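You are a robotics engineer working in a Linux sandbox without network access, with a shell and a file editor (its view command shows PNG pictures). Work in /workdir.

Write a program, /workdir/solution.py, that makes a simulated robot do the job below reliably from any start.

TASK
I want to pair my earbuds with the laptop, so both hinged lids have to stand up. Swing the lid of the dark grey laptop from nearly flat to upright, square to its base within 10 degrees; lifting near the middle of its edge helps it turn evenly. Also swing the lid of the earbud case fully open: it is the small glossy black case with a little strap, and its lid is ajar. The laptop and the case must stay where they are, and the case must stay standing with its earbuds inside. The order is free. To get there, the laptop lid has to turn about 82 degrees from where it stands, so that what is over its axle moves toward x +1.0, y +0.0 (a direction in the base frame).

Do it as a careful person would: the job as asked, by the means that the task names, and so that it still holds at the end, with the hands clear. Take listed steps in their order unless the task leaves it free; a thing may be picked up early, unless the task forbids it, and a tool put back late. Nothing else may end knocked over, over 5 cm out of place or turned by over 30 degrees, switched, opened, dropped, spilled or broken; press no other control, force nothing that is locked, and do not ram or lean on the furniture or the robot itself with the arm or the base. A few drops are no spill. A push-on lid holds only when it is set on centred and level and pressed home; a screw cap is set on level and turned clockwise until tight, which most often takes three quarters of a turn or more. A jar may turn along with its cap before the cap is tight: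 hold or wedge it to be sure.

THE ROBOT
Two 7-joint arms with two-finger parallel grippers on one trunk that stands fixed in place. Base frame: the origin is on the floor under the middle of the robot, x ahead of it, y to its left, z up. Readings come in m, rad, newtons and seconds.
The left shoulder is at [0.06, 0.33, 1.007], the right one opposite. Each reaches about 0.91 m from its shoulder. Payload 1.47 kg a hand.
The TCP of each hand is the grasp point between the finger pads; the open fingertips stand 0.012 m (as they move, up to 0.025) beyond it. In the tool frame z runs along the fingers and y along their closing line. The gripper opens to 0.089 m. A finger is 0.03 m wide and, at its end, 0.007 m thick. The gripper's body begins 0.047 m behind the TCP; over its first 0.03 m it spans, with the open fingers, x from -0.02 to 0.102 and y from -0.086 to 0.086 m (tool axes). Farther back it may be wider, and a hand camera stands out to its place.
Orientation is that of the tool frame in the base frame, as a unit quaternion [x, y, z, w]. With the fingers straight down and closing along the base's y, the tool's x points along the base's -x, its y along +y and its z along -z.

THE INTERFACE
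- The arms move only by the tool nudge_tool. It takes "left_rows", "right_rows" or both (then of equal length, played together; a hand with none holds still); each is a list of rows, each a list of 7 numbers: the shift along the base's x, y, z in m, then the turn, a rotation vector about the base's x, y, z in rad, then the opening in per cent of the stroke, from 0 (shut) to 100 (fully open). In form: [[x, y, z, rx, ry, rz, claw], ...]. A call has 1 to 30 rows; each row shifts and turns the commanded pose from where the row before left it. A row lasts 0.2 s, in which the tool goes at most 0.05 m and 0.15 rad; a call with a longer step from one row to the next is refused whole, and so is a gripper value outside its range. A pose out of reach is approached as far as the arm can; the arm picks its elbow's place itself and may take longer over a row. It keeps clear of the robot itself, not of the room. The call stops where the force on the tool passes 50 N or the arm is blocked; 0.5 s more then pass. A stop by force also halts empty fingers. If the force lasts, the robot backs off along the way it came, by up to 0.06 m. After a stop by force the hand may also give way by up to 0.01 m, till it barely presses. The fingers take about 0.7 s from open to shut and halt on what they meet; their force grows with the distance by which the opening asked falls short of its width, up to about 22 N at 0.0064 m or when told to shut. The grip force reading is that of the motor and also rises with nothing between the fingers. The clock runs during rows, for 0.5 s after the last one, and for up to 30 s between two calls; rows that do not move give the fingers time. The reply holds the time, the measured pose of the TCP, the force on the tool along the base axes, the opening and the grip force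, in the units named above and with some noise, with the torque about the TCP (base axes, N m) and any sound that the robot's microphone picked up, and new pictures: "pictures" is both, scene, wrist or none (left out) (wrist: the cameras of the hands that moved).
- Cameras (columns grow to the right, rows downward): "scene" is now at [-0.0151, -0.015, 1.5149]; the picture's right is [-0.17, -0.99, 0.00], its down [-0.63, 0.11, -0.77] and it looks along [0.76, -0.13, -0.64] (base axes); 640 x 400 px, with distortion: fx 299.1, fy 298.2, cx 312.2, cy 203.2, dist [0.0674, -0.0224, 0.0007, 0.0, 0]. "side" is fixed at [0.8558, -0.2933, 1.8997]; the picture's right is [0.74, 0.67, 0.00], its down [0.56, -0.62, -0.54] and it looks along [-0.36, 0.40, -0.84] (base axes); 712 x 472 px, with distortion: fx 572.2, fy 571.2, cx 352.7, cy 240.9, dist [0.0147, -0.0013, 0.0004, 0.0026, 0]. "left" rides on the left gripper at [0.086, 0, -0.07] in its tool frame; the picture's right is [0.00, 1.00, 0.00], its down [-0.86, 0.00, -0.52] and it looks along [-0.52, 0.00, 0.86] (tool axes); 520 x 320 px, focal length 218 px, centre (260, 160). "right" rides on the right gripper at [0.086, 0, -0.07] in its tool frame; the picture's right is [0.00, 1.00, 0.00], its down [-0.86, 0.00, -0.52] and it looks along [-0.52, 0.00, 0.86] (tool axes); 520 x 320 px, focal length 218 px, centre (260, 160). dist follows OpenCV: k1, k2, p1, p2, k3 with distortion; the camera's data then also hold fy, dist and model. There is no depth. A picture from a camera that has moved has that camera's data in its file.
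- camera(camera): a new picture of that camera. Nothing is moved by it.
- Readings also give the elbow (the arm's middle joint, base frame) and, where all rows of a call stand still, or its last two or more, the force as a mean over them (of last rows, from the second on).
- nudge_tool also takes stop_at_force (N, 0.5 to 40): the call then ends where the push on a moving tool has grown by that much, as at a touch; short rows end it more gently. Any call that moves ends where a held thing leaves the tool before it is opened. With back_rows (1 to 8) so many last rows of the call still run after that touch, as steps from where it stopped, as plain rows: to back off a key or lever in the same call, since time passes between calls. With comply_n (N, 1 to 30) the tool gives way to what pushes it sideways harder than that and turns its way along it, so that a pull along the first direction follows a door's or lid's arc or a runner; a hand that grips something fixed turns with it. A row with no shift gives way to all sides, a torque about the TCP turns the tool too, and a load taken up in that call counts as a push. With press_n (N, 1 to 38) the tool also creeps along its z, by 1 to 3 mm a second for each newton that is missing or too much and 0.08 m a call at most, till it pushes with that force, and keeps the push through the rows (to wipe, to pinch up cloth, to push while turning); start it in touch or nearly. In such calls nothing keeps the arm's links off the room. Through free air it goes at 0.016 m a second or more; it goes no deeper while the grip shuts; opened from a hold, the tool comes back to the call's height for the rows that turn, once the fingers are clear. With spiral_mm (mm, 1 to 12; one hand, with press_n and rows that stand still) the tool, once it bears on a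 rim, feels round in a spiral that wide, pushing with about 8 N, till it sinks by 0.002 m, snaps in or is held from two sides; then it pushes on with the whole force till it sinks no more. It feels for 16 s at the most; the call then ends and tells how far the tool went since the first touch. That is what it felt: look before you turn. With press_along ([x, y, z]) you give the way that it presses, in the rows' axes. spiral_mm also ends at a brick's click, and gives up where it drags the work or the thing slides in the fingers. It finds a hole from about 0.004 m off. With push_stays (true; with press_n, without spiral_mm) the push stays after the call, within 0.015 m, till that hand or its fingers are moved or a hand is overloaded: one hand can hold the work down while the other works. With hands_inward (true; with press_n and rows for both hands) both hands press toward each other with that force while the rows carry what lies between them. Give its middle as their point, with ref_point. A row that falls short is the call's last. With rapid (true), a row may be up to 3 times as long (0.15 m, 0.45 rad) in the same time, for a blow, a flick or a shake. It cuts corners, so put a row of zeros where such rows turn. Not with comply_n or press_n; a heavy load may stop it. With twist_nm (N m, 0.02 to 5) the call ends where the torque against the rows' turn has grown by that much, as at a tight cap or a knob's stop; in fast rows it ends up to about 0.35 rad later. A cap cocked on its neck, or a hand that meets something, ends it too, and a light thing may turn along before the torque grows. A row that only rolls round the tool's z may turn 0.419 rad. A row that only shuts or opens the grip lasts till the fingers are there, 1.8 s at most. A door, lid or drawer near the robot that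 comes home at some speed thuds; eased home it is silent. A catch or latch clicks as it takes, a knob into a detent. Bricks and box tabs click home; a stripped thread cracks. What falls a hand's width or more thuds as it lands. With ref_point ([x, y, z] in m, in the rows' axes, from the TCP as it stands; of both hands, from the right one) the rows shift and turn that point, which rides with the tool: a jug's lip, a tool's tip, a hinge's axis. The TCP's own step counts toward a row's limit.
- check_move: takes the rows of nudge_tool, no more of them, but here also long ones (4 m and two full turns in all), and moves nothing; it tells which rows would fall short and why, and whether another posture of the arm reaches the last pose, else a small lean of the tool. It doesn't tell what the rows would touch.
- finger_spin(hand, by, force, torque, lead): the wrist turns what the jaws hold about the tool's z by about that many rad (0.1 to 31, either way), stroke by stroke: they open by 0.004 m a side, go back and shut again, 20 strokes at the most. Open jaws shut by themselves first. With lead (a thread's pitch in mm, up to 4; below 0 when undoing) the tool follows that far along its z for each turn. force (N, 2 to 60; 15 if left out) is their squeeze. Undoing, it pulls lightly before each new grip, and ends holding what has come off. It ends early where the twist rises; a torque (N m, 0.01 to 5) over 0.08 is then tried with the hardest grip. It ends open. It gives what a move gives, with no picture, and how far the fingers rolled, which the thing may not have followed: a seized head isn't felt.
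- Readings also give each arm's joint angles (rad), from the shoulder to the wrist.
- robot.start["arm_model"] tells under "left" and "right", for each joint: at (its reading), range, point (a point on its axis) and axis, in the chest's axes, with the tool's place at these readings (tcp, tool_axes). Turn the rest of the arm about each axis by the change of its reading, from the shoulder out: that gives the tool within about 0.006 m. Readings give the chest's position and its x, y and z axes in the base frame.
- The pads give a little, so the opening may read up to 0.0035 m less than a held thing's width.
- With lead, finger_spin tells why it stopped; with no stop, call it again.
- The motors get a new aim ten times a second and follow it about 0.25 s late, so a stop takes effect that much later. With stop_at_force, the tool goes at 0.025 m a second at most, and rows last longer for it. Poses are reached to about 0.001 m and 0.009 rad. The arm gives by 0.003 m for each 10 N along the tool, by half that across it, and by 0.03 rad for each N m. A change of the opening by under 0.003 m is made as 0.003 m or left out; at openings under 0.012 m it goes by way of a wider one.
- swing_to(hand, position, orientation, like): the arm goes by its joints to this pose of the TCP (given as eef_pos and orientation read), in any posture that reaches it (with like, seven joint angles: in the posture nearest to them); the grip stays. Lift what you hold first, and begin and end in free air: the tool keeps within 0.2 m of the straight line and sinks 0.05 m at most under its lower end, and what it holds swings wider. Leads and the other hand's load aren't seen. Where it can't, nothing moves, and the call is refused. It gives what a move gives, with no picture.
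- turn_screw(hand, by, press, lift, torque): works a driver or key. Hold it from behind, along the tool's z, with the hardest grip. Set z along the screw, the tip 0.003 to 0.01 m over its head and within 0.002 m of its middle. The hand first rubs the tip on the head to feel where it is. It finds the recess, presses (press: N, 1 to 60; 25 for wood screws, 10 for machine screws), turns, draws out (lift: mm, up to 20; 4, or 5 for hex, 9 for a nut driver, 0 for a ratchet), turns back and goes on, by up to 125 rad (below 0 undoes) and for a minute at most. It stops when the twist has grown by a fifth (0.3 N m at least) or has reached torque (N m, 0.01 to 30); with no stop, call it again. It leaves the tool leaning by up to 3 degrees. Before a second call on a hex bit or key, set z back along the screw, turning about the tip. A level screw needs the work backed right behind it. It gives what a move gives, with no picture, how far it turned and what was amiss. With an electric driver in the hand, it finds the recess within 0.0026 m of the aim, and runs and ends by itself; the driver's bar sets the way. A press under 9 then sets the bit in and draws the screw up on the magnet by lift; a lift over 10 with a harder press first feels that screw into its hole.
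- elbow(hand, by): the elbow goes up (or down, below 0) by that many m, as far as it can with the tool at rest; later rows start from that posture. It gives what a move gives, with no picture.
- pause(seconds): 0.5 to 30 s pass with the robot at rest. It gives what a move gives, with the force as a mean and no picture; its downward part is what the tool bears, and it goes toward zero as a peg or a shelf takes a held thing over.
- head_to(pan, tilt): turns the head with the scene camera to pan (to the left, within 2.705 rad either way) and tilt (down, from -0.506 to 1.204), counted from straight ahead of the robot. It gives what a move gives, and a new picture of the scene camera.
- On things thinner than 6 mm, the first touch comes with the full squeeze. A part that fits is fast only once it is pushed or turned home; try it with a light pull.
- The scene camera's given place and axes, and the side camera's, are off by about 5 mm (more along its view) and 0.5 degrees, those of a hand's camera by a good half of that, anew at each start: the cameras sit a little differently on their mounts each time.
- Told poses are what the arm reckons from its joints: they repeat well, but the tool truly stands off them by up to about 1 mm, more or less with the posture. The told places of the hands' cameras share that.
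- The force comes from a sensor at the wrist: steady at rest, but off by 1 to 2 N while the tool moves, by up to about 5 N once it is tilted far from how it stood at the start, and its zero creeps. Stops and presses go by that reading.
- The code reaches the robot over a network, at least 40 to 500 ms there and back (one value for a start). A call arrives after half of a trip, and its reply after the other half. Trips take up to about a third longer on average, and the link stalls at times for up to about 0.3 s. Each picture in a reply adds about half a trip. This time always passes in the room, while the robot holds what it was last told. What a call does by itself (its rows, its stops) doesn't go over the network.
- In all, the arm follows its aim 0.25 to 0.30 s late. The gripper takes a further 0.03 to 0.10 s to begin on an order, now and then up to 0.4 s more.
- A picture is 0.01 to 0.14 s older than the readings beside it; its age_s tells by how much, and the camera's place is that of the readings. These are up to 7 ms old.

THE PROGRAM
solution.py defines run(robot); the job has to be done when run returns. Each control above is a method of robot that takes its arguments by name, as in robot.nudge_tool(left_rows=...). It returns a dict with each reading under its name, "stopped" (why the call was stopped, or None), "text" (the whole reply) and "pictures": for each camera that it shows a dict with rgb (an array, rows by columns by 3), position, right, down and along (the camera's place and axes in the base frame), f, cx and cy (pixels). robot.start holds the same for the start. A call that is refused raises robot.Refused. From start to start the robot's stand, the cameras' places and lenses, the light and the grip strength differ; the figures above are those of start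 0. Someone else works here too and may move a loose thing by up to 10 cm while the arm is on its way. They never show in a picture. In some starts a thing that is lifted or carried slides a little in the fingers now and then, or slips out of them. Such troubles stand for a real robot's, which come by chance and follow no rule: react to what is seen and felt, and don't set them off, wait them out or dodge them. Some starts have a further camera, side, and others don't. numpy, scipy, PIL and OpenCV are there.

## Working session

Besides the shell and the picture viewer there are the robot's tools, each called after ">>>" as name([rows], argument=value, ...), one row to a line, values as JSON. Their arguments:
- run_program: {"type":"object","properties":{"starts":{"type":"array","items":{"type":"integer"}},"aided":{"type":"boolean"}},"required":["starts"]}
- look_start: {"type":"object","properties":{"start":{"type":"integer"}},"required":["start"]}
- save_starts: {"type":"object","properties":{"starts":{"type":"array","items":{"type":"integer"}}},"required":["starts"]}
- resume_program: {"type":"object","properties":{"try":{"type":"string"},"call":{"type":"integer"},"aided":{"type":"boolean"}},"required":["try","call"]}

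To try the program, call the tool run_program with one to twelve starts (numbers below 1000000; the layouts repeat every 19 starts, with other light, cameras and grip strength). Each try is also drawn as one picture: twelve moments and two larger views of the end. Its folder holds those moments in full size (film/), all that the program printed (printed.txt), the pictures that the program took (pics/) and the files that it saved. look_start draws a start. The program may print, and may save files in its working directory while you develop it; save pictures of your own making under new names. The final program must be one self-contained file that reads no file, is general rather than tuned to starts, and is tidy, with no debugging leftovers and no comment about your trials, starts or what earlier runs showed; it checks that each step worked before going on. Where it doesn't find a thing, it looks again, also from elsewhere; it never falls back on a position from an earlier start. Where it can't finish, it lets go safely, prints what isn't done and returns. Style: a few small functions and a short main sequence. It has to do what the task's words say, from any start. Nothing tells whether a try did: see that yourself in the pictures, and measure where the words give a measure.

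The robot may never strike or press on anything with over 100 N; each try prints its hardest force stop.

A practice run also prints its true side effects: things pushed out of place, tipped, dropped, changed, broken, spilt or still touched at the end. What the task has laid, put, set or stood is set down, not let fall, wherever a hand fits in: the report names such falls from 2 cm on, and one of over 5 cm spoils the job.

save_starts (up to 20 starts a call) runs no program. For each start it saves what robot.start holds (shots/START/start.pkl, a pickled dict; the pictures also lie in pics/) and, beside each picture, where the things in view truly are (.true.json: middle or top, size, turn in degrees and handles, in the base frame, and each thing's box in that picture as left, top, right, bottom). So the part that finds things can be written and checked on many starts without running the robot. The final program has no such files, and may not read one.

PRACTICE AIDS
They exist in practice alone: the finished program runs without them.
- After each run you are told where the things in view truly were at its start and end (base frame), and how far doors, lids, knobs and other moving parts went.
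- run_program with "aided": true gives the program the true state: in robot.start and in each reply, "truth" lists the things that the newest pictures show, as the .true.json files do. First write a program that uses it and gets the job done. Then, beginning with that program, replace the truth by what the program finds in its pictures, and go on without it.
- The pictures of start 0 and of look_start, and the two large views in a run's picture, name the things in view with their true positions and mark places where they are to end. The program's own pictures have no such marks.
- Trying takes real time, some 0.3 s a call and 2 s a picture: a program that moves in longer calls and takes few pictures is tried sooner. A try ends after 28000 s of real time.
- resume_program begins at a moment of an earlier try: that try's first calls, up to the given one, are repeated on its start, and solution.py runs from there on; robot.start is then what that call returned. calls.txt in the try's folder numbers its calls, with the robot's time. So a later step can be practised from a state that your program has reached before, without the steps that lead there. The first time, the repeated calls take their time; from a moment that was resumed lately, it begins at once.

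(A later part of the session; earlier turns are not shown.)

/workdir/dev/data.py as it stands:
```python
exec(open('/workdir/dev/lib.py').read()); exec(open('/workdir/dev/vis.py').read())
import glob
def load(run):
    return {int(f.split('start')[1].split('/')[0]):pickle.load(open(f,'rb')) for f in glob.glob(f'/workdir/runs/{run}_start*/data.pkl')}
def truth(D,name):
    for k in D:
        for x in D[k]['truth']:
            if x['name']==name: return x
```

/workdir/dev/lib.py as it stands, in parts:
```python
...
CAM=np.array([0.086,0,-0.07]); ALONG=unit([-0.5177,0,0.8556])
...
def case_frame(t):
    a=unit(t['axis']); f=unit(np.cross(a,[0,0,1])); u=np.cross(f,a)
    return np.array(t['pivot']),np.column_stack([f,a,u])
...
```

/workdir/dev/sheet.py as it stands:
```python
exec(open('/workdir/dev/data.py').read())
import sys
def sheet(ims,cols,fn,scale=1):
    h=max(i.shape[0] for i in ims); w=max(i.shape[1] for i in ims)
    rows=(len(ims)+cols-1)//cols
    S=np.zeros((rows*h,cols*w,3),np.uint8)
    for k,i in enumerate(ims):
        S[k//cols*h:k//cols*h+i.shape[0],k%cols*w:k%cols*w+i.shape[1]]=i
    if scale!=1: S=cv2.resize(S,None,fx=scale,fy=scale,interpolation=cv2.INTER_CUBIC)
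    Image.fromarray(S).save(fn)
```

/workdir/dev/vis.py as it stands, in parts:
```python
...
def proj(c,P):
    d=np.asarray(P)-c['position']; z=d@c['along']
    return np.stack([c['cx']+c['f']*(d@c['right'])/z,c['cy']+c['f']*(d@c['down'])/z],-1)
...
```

View /workdir/pics/surv.png

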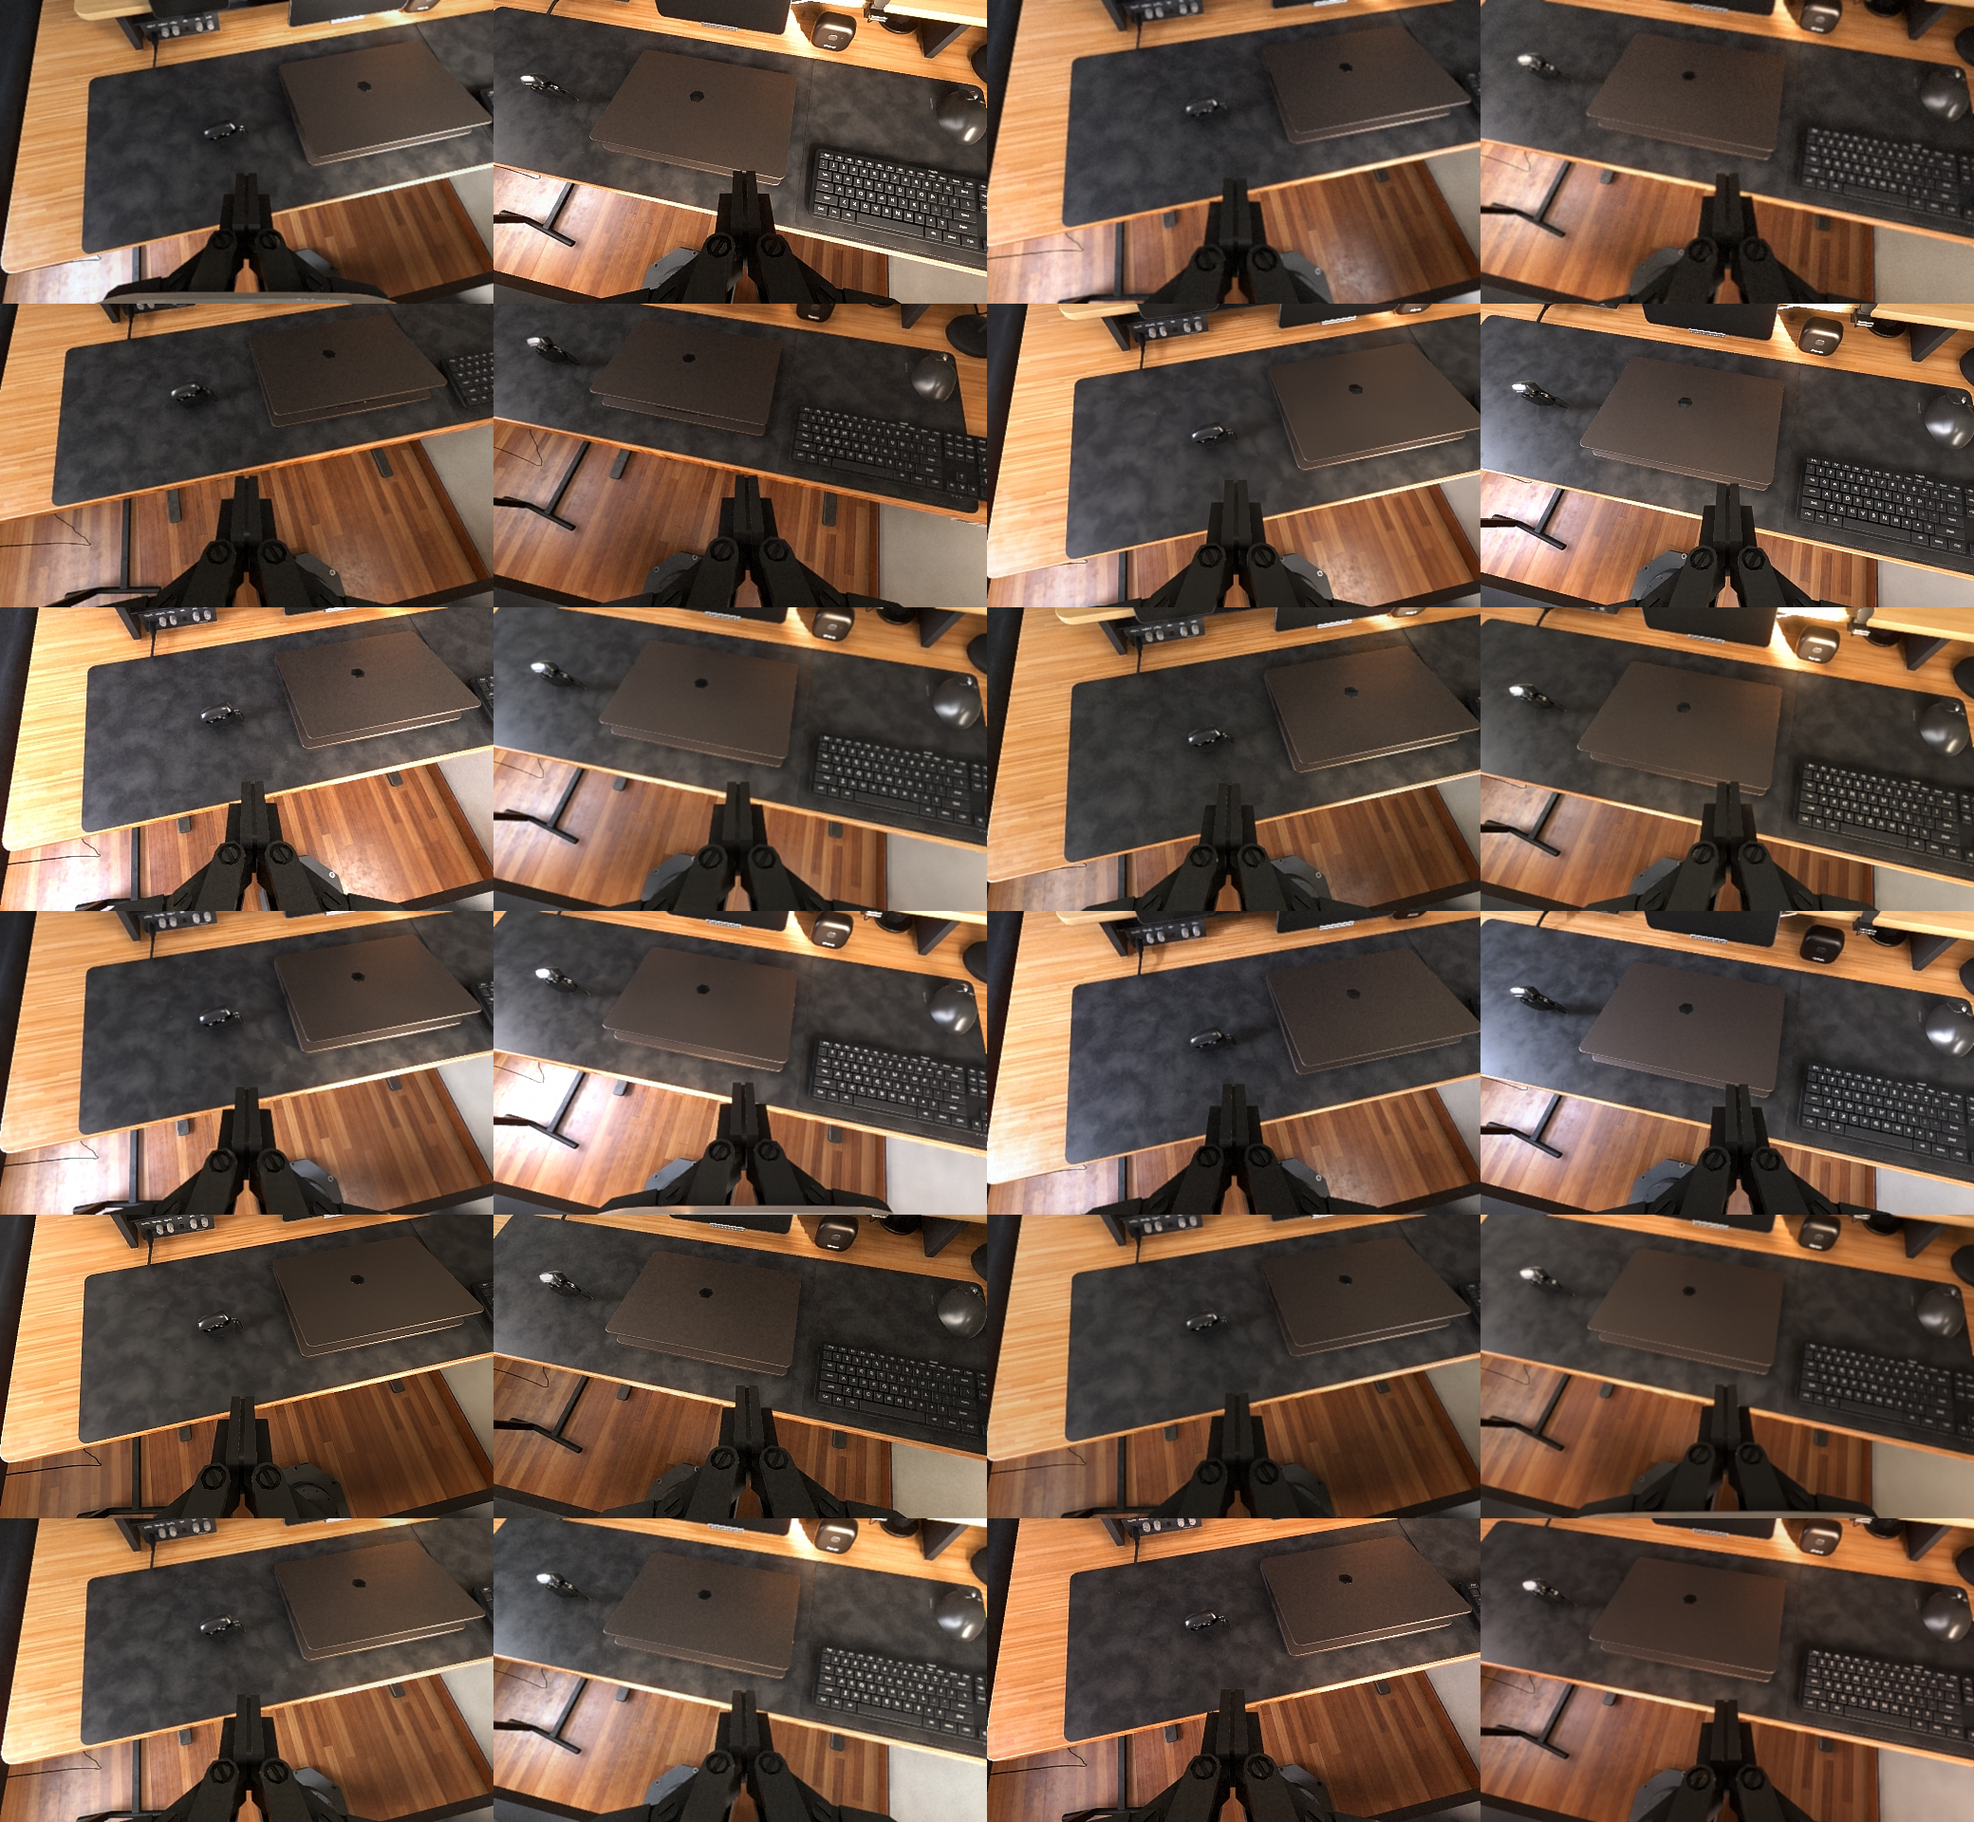

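View /workdir/pics/surv_c.png

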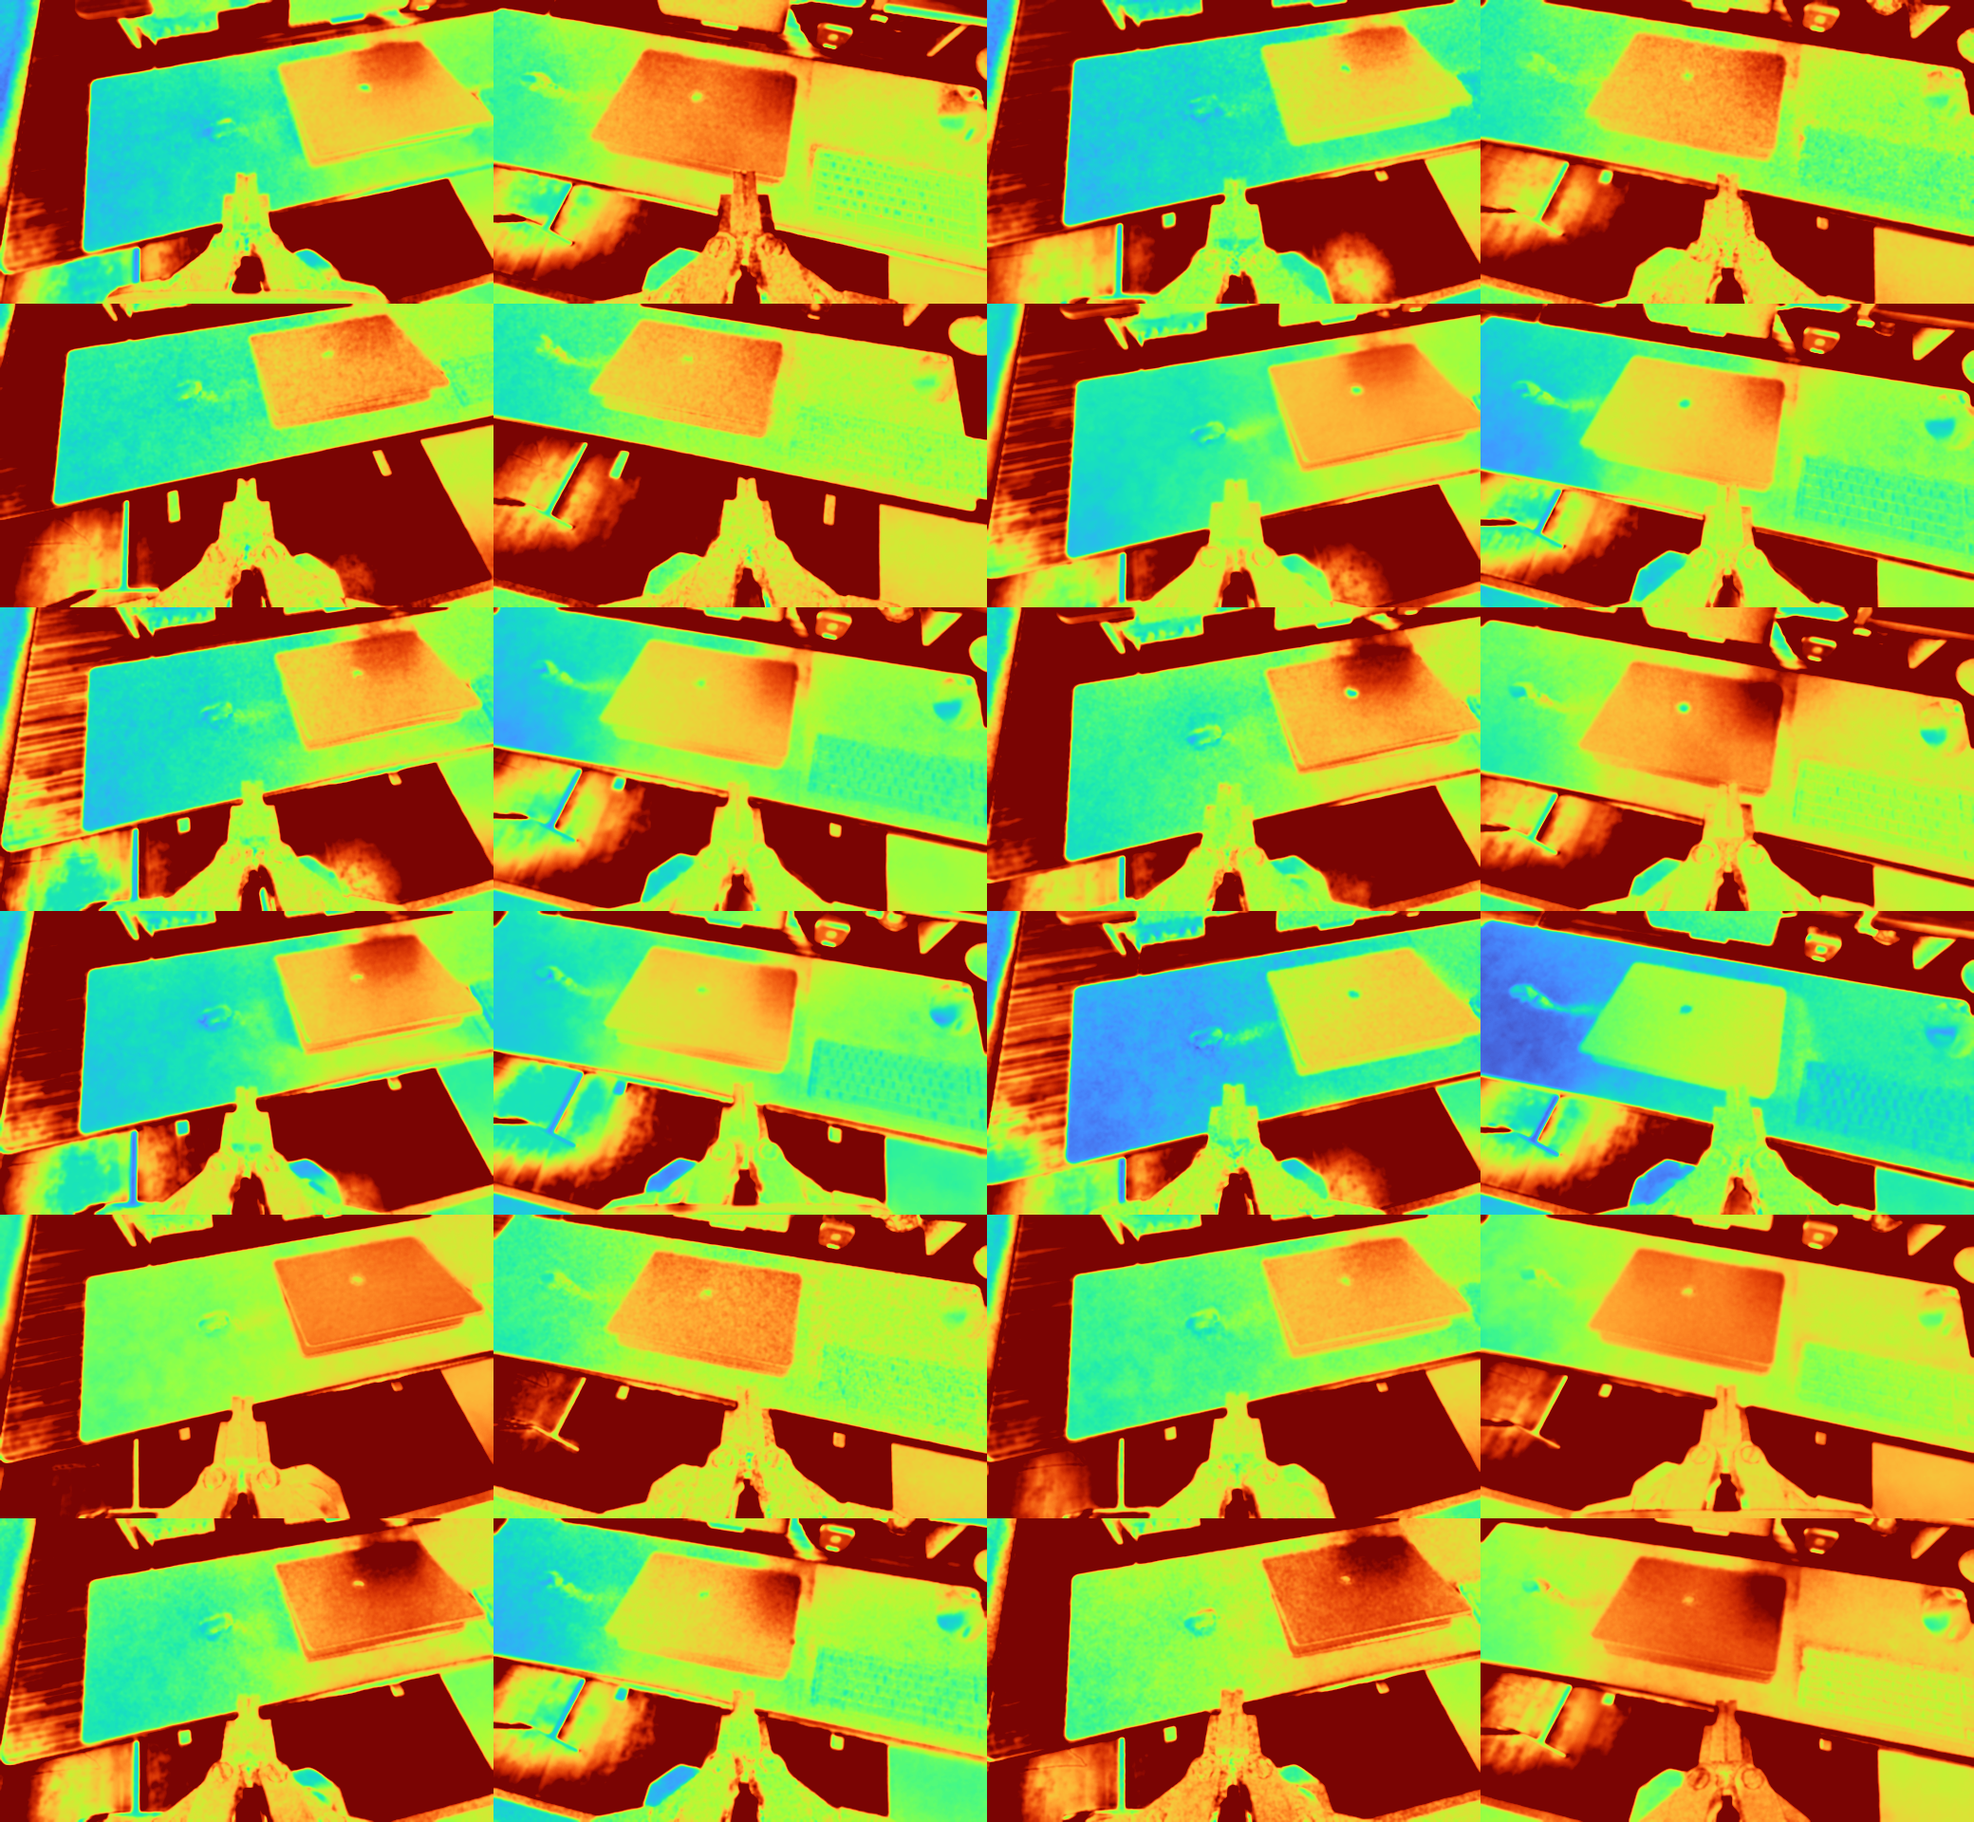

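```bash
cd /workdir; python -c "
exec(open('dev/sheet.py').read())
DD=load('012')
ims=[]
for s in sorted(DD):
    D=DD[s]
    for k in('survey_l','survey_r','pre'):
        g=D[k]['rgb'][170:310,200:320].astype(float)
        ims.append((255*(np.clip(g/110,0,1))**0.7).astype(np.uint8))
sheet(ims,9,'pics/scr.png',1.7)
"
```

```text
(no output)
```

View /workdir/pics/scr.png

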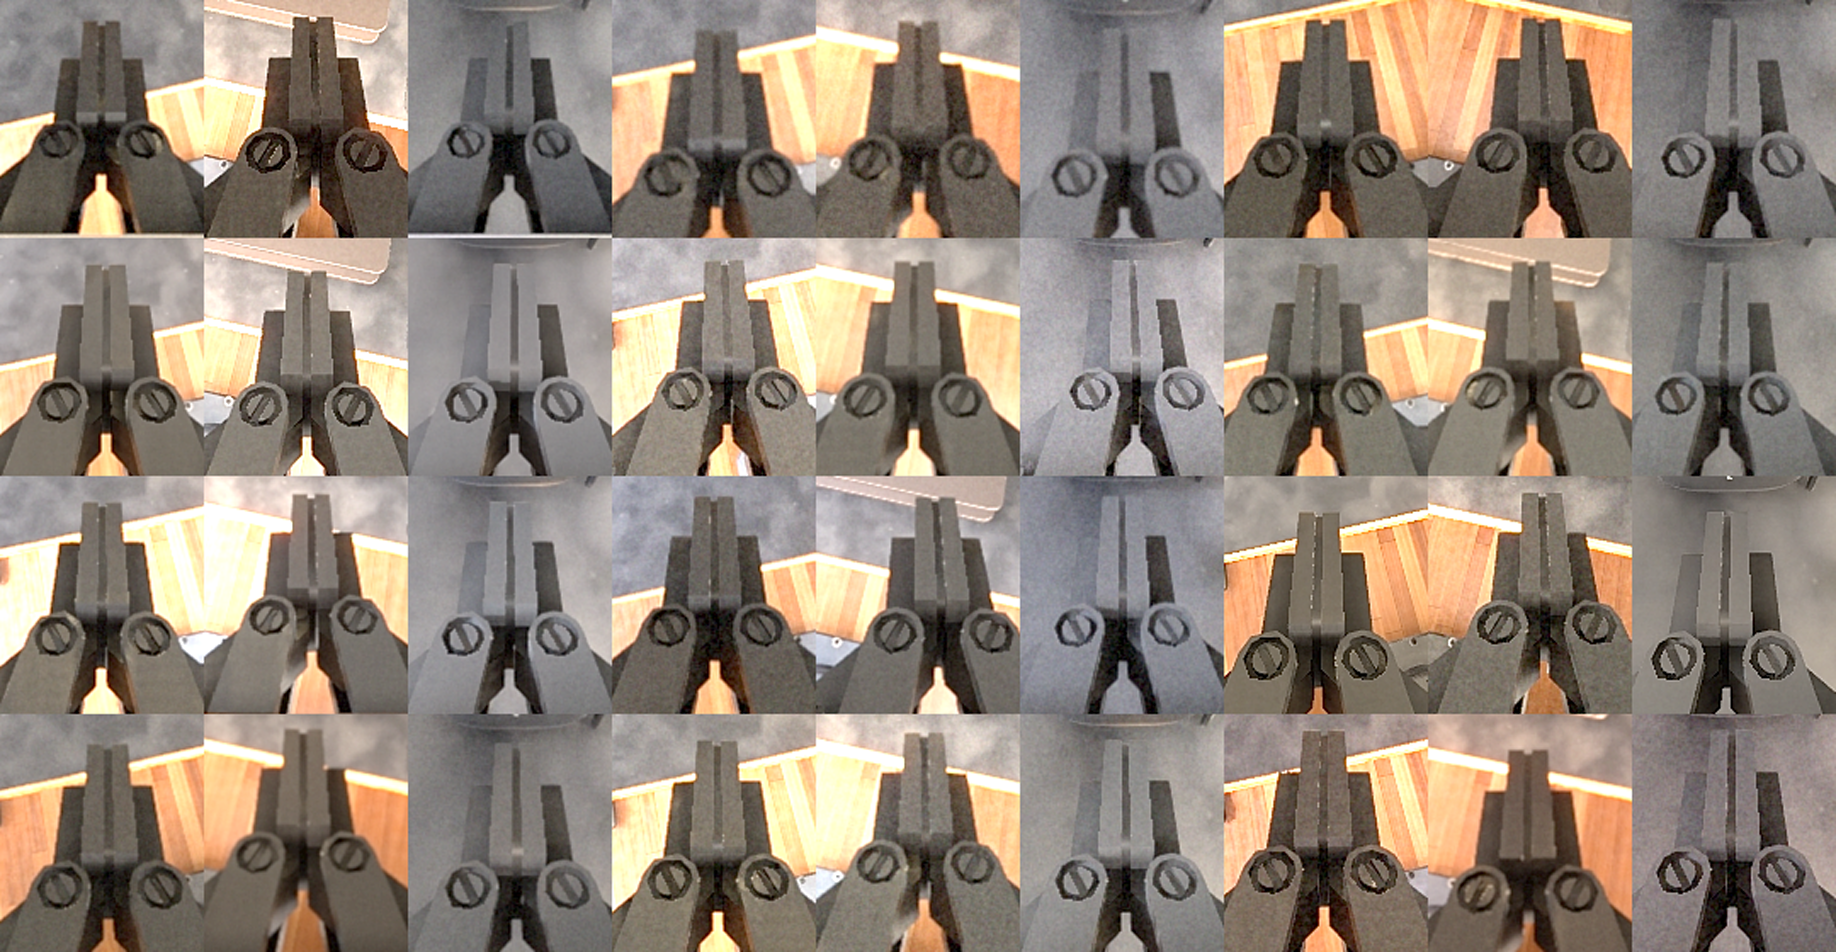

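```bash
cd /workdir; cat > dev/per.py <<'E'
import numpy as np, cv2
from scipy.ndimage import map_coordinates
from scipy.spatial.transform import Rotation
class View:
    def __init__(self, picture, shift=(0,0,0)):
        self.axes = np.array([picture[k] for k in ("right", "down", "along")], float)
        self.origin = np.array(picture["position"]) + np.array(shift) @ self.axes
        self.focal, self.centre = picture["f"], np.array([picture["cx"], picture["cy"]]) - 0.5
        self.rgb = picture["rgb"]
        self.layers = {}
    def layer(self, name, blur):
        if (name, blur) not in self.layers:
            logs = np.log(cv2.GaussianBlur(self.rgb.astype(np.float32), (0, 0), blur) + 8)
            self.layers[name, blur] = logs.mean(axis=2) if name == "light" else logs[..., 0] - logs[..., 2]
        return self.layers[name, blur]
    def pixels(self, points):
        local = (points - self.origin) @ self.axes.T
        return self.centre + self.focal * local[..., :2] / np.maximum(local[..., 2:], 1e-3)
    def sample(self, name, blur, points):
        uv = self.pixels(points)
        return map_coordinates(self.layer(name, blur), [uv[..., 1], uv[..., 0]], order=1, cval=np.nan)
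def maximise(score, start, spread, rounds=14, count=300):
    rng = np.random.default_rng(0)
    mean, cov = np.array(start, float), np.diag(np.square(spread, dtype=float))
    for _ in range(rounds):
        trials = rng.multivariate_normal(mean, cov, count)
        elite = trials[np.argsort(-score(trials))[:count // 10]]
        cov = 0.3 * cov + 0.7 * (elite - mean).T @ (elite - mean) / len(elite)
        mean = elite.mean(axis=0)
    return mean, score(mean[None])[0]
E
cat > dev/t1.py <<'E'
exec(open('dev/sheet.py').read()); exec(open('dev/per.py').read())
import time
DD=load('012')
TOOL=np.array([[0,1,0],[-0.8556,0,-0.5177],[-0.5177,0,0.8556]])
def screws(pic,c=(0.018,0.009,-0.027),r=0.0037,dr=0.0011,blur=0.8):
    v=View(pic); R=v.axes.T@TOOL; 
    t=np.linspace(0,2*np.pi,24,endpoint=False); ring=np.column_stack([0*t,np.cos(t),np.sin(t)])
    def pts(rad): 
        P=np.concatenate([np.array([c[0],s*c[1],c[2]])+rad*ring for s in(1,-1)])
        return v.origin+(P-CAM)@R.T
    A,B,C=pts(r),pts(r+dr),pts(r-dr)
    def score(S,blur=blur):
        d=(S@v.axes)[:,None]
        a,b,cc=[v.sample('light',blur,X-d) for X in(A,B,C)]
        return np.nan_to_num(np.tanh((b-a)/0.4)+np.tanh((cc-a)/0.4)).mean(1)/2
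    g=np.stack(np.meshgrid(np.arange(-7,7.1,0.5),np.arange(-9,9.1,0.5),np.arange(-14,14.1,1.5)),-1).reshape(-1,3)/1000
    s0=g[np.argmax(score(g))]
    return maximise(score,s0,[0.0005,0.0005,0.0015])
if __name__=='__main__':
  allm=[]
  for s in sorted(DD):
    out=[]
    for k in('survey_r','survey_l','mid','close0','close1','pre','above'):
        sh,q=screws(DD[s][k]); out.append(sh*1000)
        print(s,k,(sh*1000).round(1),round(q,2),end=' | ')
    print(); allm+= [out[0],np.mean(out[2:],0)]
  print(np.mean(allm,0),np.std(allm,0))
E
time python dev/t1.py
```

```text
4 survey_r [-2.   4.   2.1] 0.79 | 4 survey_l [ 0.   2.6 -5.9] 0.55 | 4 mid [ 0.3  2.2 -6.9] 0.53 | 4 close0 [ 0.2  2.2 -7. ] 0.55 | 4 close1 [ 0.2  2.  -7.2] 0.61 | 4 pre [ 0.2  2.1 -7. ] 0.55 | 4 above [ 0.2  2.1 -7.3] 0.73 | 
5 survey_r [-0.3  3.1  3.3] 0.57 | 5 survey_l [-0.8  1.2  5.2] 0.66 | 5 mid [-0.6  1.3  5.4] 0.64 | 5 close0 [-0.6  1.3  5.4] 0.65 | 5 close1 [-0.6  1.3  5.4] 0.65 | 5 pre [-0.6  1.4  5.6] 0.67 | 5 above [-0.6  1.4  5.5] 0.74 | 
6 survey_r [-3.   3.9  2.3] 0.74 | 6 survey_l [0.1 3.6 3.5] 0.74 | 6 mid [0.1 3.5 3.3] 0.61 | 6 close0 [0.2 3.5 3.3] 0.64 | 6 close1 [0.2 3.5 3.3] 0.64 | 6 pre [0.2 3.5 3.3] 0.71 | 6 above [0.1 3.5 3.2] 0.72 | 
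7 survey_r [-0.1 -0.8 -1.3] 0.82 | 7 survey_l [-1.   1.5  1.3] 0.83 | 7 mid [-0.9  1.2  1.1] 0.67 | 7 close0 [-0.8  1.2  1.1] 0.7 | 7 close1 [-0.8  1.2  1.1] 0.67 | 7 pre [-0.8  1.2  1.1] 0.72 | 7 above [-0.9  1.4  1.3] 0.82 | 
8 survey_r [1. 2. 1.] 0.7 | 8 survey_l [-3.1  2.4 -1.1] 0.78 | 8 mid [-3.   2.4 -1. ] 0.65 | 8 close0 [-3.   2.3 -1.3] 0.67 | 8 close1 [-3.   2.3 -1.4] 0.67 | 8 pre [-3.   2.3 -1.2] 0.69 | 8 above [-3.   2.4 -1.2] 0.77 | 
9 survey_r [-0.4  2.6 -0.9] 0.69 | 9 survey_l [ 2.2  1.5 -1.2] 0.74 | 9 mid [ 2.2  1.5 -1. ] 0.71 | 9 close0 [ 2.3  1.2 -1.5] 0.69 | 9 close1 [ 2.3  1.2 -1.5] 0.69 | 9 pre [ 2.3  1.2 -1.5] 0.72 | 9 above [ 2.2  1.5 -1.1] 0.83 | 
10 survey_r [-1.5  3.2 -4.5] 0.72 | 10 survey_l [-0.1  1.4 -0.3] 0.7 | 10 mid [ 0.   1.3 -0.2] 0.7 | 10 close0 [ 0.   1.2 -0.5] 0.7 | 10 close1 [ 0.   1.2 -0.5] 0.7 | 10 pre [ 0.   1.3 -0.3] 0.68 | 10 above [ 0.   1.4 -0.2] 0.74 | 
11 survey_r [-4.8  3.1  2. ] 0.73 | 11 survey_l [-0.2  2.9 -0.7] 0.84 | 11 mid [-0.1  2.8 -0.8] 0.66 | 11 close0 [-0.1  2.9 -0.7] 0.64 | 11 close1 [-0.1  2.8 -0.8] 0.69 | 11 pre [-0.1  2.9 -0.6] 0.69 | 11 above [-0.2  2.8 -0.7] 0.72 | 
12 survey_r [-3.1  4.3  1.3] 0.78 | 12 survey_l [ 1.9 -0.7  3.7] 0.82 | 12 mid [ 2.  -0.9  3.6] 0.76 | 12 close0 [ 2.  -1.   3.4] 0.81 | 12 close1 [ 2.  -0.9  3.5] 0.83 | 12 pre [ 2.  -1.   3.4] 0.79 | 12 above [ 2.  -0.9  3.4] 0.89 | 
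13 survey_r [ 0.6  4.4 -2.1] 0.65 | 13 survey_l [-1.5  1.1  4.2] 0.66 | 13 mid [-1.4  1.   4.2] 0.61 | 13 close0 [-1.4  0.9  4. ] 0.64 | 13 close1 [-1.4  1.   4.1] 0.62 | 13 pre [-1.4  0.9  4. ] 0.66 | 13 above [-1.4  0.9  3.9] 0.8 | 
14 survey_r [-1.5  3.7  0.6] 0.69 | 14 survey_l [-0.8  1.4  1.9] 0.82 | 14 mid [-0.8  1.6  2.5] 0.66 | 14 close0 [-0.7  1.4  2.2] 0.7 | 14 close1 [-0.7  1.4  2.1] 0.73 | 14 pre [-0.7  1.5  2.3] 0.74 | 14 above [-0.8  1.7  2.6] 0.75 | 
15 survey_r [ 0.5 -0.8  1.9] 0.82 | 15 survey_l [0.6 4.4 5.3] 0.78 | 15 mid [0.6 4.4 5.3] 0.73 | 15 close0 [0.6 4.5 5.6] 0.67 | 15 close1 [0.6 4.4 5.5] 0.68 | 15 pre [0.6 4.4 5.5] 0.72 | 15 above [0.6 4.4 5.3] 0.86 | 
[-0.6718  2.2802  0.8378] [1.6239 1.595  2.8918]
real	0m21.400s
user	0m20.053s
sys	0m1.499s
```

```bash
cd /workdir; cat > dev/t2.py <<'E'
exec(open('dev/t1.py').read().split("if __name__")[0])
for r in(0.0031,0.0034,0.0037):
  for dr in(0.0008,0.0011):
    Q=[];S=[]
    for s in (4,5,7,12,15):
        o=[screws(DD[s][k],c=(0.0185,0.009,-0.0295),r=r,dr=dr) for k in('survey_l','close0','above')]
        Q.append([q for _,q in o]); S.append(np.std([x for x,_ in o],0)*1000)
    print(r,dr,np.mean(Q,0),np.mean(S,0))
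E
time python dev/t2.py
python -c "
exec(open('dev/sheet.py').read())
DD=load('012')
ims=[]
for s in (7,12):
    D=DD[s]; o,M=case_frame(truth(D,'earbud case lid'))
    for k in('mid','close0','close1','pre','above','after0'):
        u,v=proj(D[k],o+M@[-0.015,0,0]).astype(int); w=int(0.05*218/np.linalg.norm(o-D[k]['position']))
        g=D[k]['rgb'][v-w:v+w,u-w:u+w].astype(float)
        ims.append(cv2.resize((255*(np.clip(g/200,0,1))**0.6).astype(np.uint8),(450,450),interpolation=cv2.INTER_CUBIC))
sheet(ims,4,'pics/case.png')
"
```

```text
0.0031 0.0008 [0.594  0.6429 0.6422] [0.0798 0.2817 0.4718]
0.0031 0.0011 [0.7385 0.7611 0.8149] [0.0534 0.1454 0.3326]
0.0034 0.0008 [0.7278 0.7085 0.8123] [0.059  0.1403 0.253 ]
0.0034 0.0011 [0.811  0.8059 0.8918] [0.0714 0.1963 0.3235]
0.0037 0.0008 [0.5981 0.5296 0.6561] [0.065  0.1194 0.2584]
0.0037 0.0011 [0.729  0.676  0.8075] [0.0577 0.1083 0.2305]
real	0m21.941s
user	0m20.533s
sys	0m1.577s
```

View /workdir/pics/case.png

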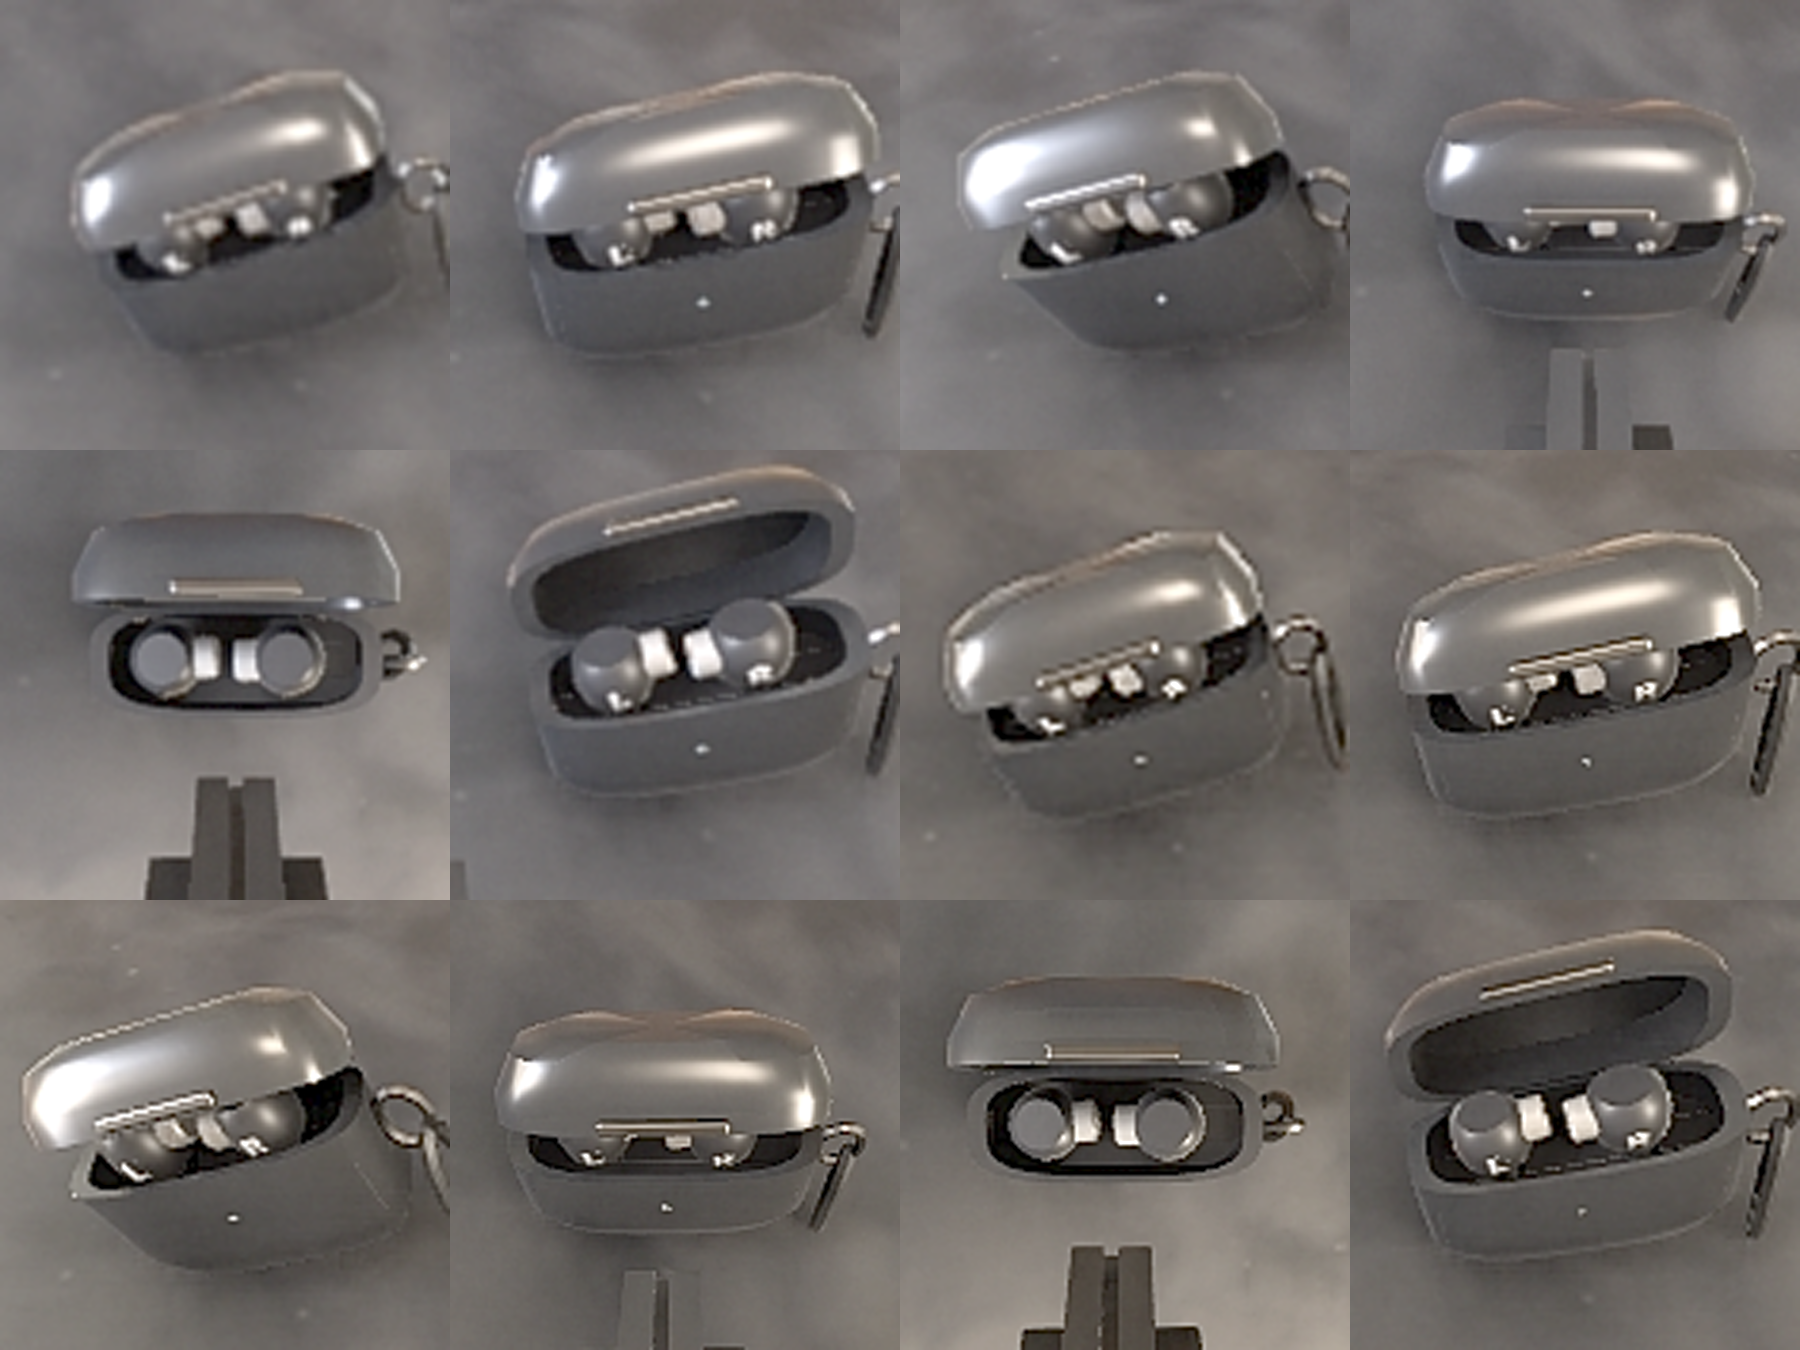

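```bash
cd /workdir; cat > dev/t3.py <<'E'
exec(open('dev/t1.py').read().split("if __name__")[0])
SH={}
allm=[]
for s in sorted(DD):
    o=[screws(DD[s][k],c=(0.0185,0.009,-0.0295),r=0.0035,dr=0.0011)[0] for k in('survey_r','open_r2','survey_l','mid','close0','close1','pre','above')]
    SH[s]=dict(r=np.mean(o[:2],0),l=np.median(o[2:],0)); allm+=list(SH[s].values())
D2=load('011')
for s in sorted(D2):
    print(list(D2[s]))
    o=[screws(D2[s][k],c=(0.0185,0.009,-0.0295),r=0.0035,dr=0.0011) for k in('close0','close1')]; print(o)
    SH[s]=dict(l=np.mean([x for x,_ in o],0),r=np.zeros(3)); allm.append(SH[s]['l'])
m=np.mean(allm,0); print(m*1000,np.std(allm,0)*1000, 'nominal', np.array([0.0185,0,-0.0295])-m@TOOL)
pickle.dump(SH,open('dev/sh.pkl','wb'))
E
python dev/t3.py
```

```text
['survey_l', 'survey_r', 'lap0', 'lap1', 'lap_pre_r', 'open_r', 'open_l', 'mid', 'close0', 'close1', 'close2', 'pre', 'above', 'after0', 'after1']
[(array([-0.0011,  0.0002, -0.0038]), np.float32(0.6918583)), (array([-0.0009,  0.0003, -0.0036]), np.float32(0.83919287))]
['survey_l', 'survey_r', 'lap0', 'lap1', 'lap_pre_r', 'open_r', 'open_l', 'mid', 'close0', 'close1', 'close2', 'pre', 'above', 'after0', 'after1']
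[(array([ 0.0009,  0.0029, -0.0013]), np.float32(0.78401345)), (array([ 0.0011,  0.0028, -0.0015]), np.float32(0.8988715))]
['survey_l', 'survey_r', 'lap0', 'lap1', 'lap_pre_r', 'open_r', 'open_l', 'mid', 'close0', 'close1', 'close2', 'pre', 'above', 'after0', 'after1']
[(array([-0.0012,  0.0036,  0.0075]), np.float32(0.7975275)), (array([-0.0009,  0.0037,  0.0077]), np.float32(0.8790493))]
['survey_l', 'survey_r', 'lap0', 'lap1', 'lap_pre_r', 'open_r', 'open_l', 'mid', 'close0', 'close1', 'close2', 'pre', 'above', 'after0', 'after1']
[(array([-0.0011,  0.0052, -0.0006]), np.float32(0.6667182)), (array([-0.0008,  0.005 , -0.001 ]), np.float32(0.80485886))]
[-0.6264  3.2972 -0.8147] [1.5326 1.6006 3.1349] nominal [ 0.0209  0.0006 -0.0271]
```

```bash
cd /workdir; cat > dev/t4.py <<'E'
exec(open('dev/t1.py').read().split("if __name__")[0])
SH={}
allm=[]
C=(0.021,0.009,-0.027)
for s in sorted(DD):
    o=[screws(DD[s][k],c=C,r=0.0035,dr=0.0011)[0] for k in('survey_r','open_r2','survey_l','mid','close0','close1','pre','above')]
    SH[s]=dict(r=np.mean(o[:2],0),l=np.median(o[2:],0)); allm+=list(SH[s].values())
print(np.mean(allm,0)*1000)
pickle.dump(SH,open('dev/sh.pkl','wb'))
E
python dev/t4.py
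cat > dev/base.py <<'E'
exec(open('/workdir/dev/sheet.py').read()); exec(open('/workdir/dev/per.py').read())
DD=load('012'); SH=pickle.load(open('/workdir/dev/sh.pkl','rb'))
def V(s,k): return View(DD[s][k],SH[s]['r' if k in('survey_r','lap0','lap_pre_r','open_r','open_r2') else 'l'])
def rect(s,k,o,ex,ey,xs,ys,layer,blur=0.5):
    P=o+np.asarray(xs)[None,:,None]*ex+np.asarray(ys)[:,None,None]*ey
    return V(s,k).sample(layer,blur,P)
def grid(im,xs,ys,step,lo,hi,scale=1):
    g=np.clip((np.nan_to_num(im,nan=lo)-lo)/(hi-lo),0,1); g=np.repeat((g*255).astype(np.uint8)[...,None],3,2)
    g=cv2.resize(g,None,fx=scale,fy=scale,interpolation=cv2.INTER_CUBIC)
    for ax,vals in((1,xs),(0,ys)):
        for i,v in enumerate(vals):
            if abs(v/step-round(v/step))<1e-6:
                p=int((i+0.5)*scale)
                if ax: cv2.line(g,(p,0),(p,8),(255,255,0)); cv2.putText(g,str(int(round(v*1000))),(p-10,20),0,0.35,(255,255,0))
                else: cv2.line(g,(0,p),(8,p),(255,255,0)); cv2.putText(g,str(int(round(v*1000))),(10,p+4),0,0.35,(255,255,0))
    return g
E
cat > dev/t5.py <<'E'
exec(open('dev/base.py').read())
xs=np.arange(200,-201,-1)/1000; ys=np.arange(-20,271)/1000
ims=[]
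for k,th,off in(('survey_l',8.3,0.005),('survey_r',8.3,0.005),('survey_r',0,0),('open_r',90,0),('open_r',0,0),('lap_pre_r',0,0)):
  for layer in('warm','light'):
    acc=[]
    for s in DD:
        piv=np.array(truth(DD[s],'laptop lid')['pivot']); t=np.radians(th)
        ey=np.array([-np.cos(t),0,np.sin(t)]); n=np.array([np.sin(t),0,np.cos(t)])
        im=rect(s,k,piv+n*off,np.array([0,1,0]),ey,xs,ys,layer); acc.append(im-np.nanmedian(im))
    m=np.nanmean(acc,0)
    lo,hi=np.nanpercentile(m,[3,97])
    ims.append(grid(m,xs,ys,0.02,lo,hi,1.25 ))
sheet(ims,4,'pics/laprect.png')
E
python dev/t5.py 2>/dev/null
```

```text
[-0.6467 -0.08   -0.1776]
```

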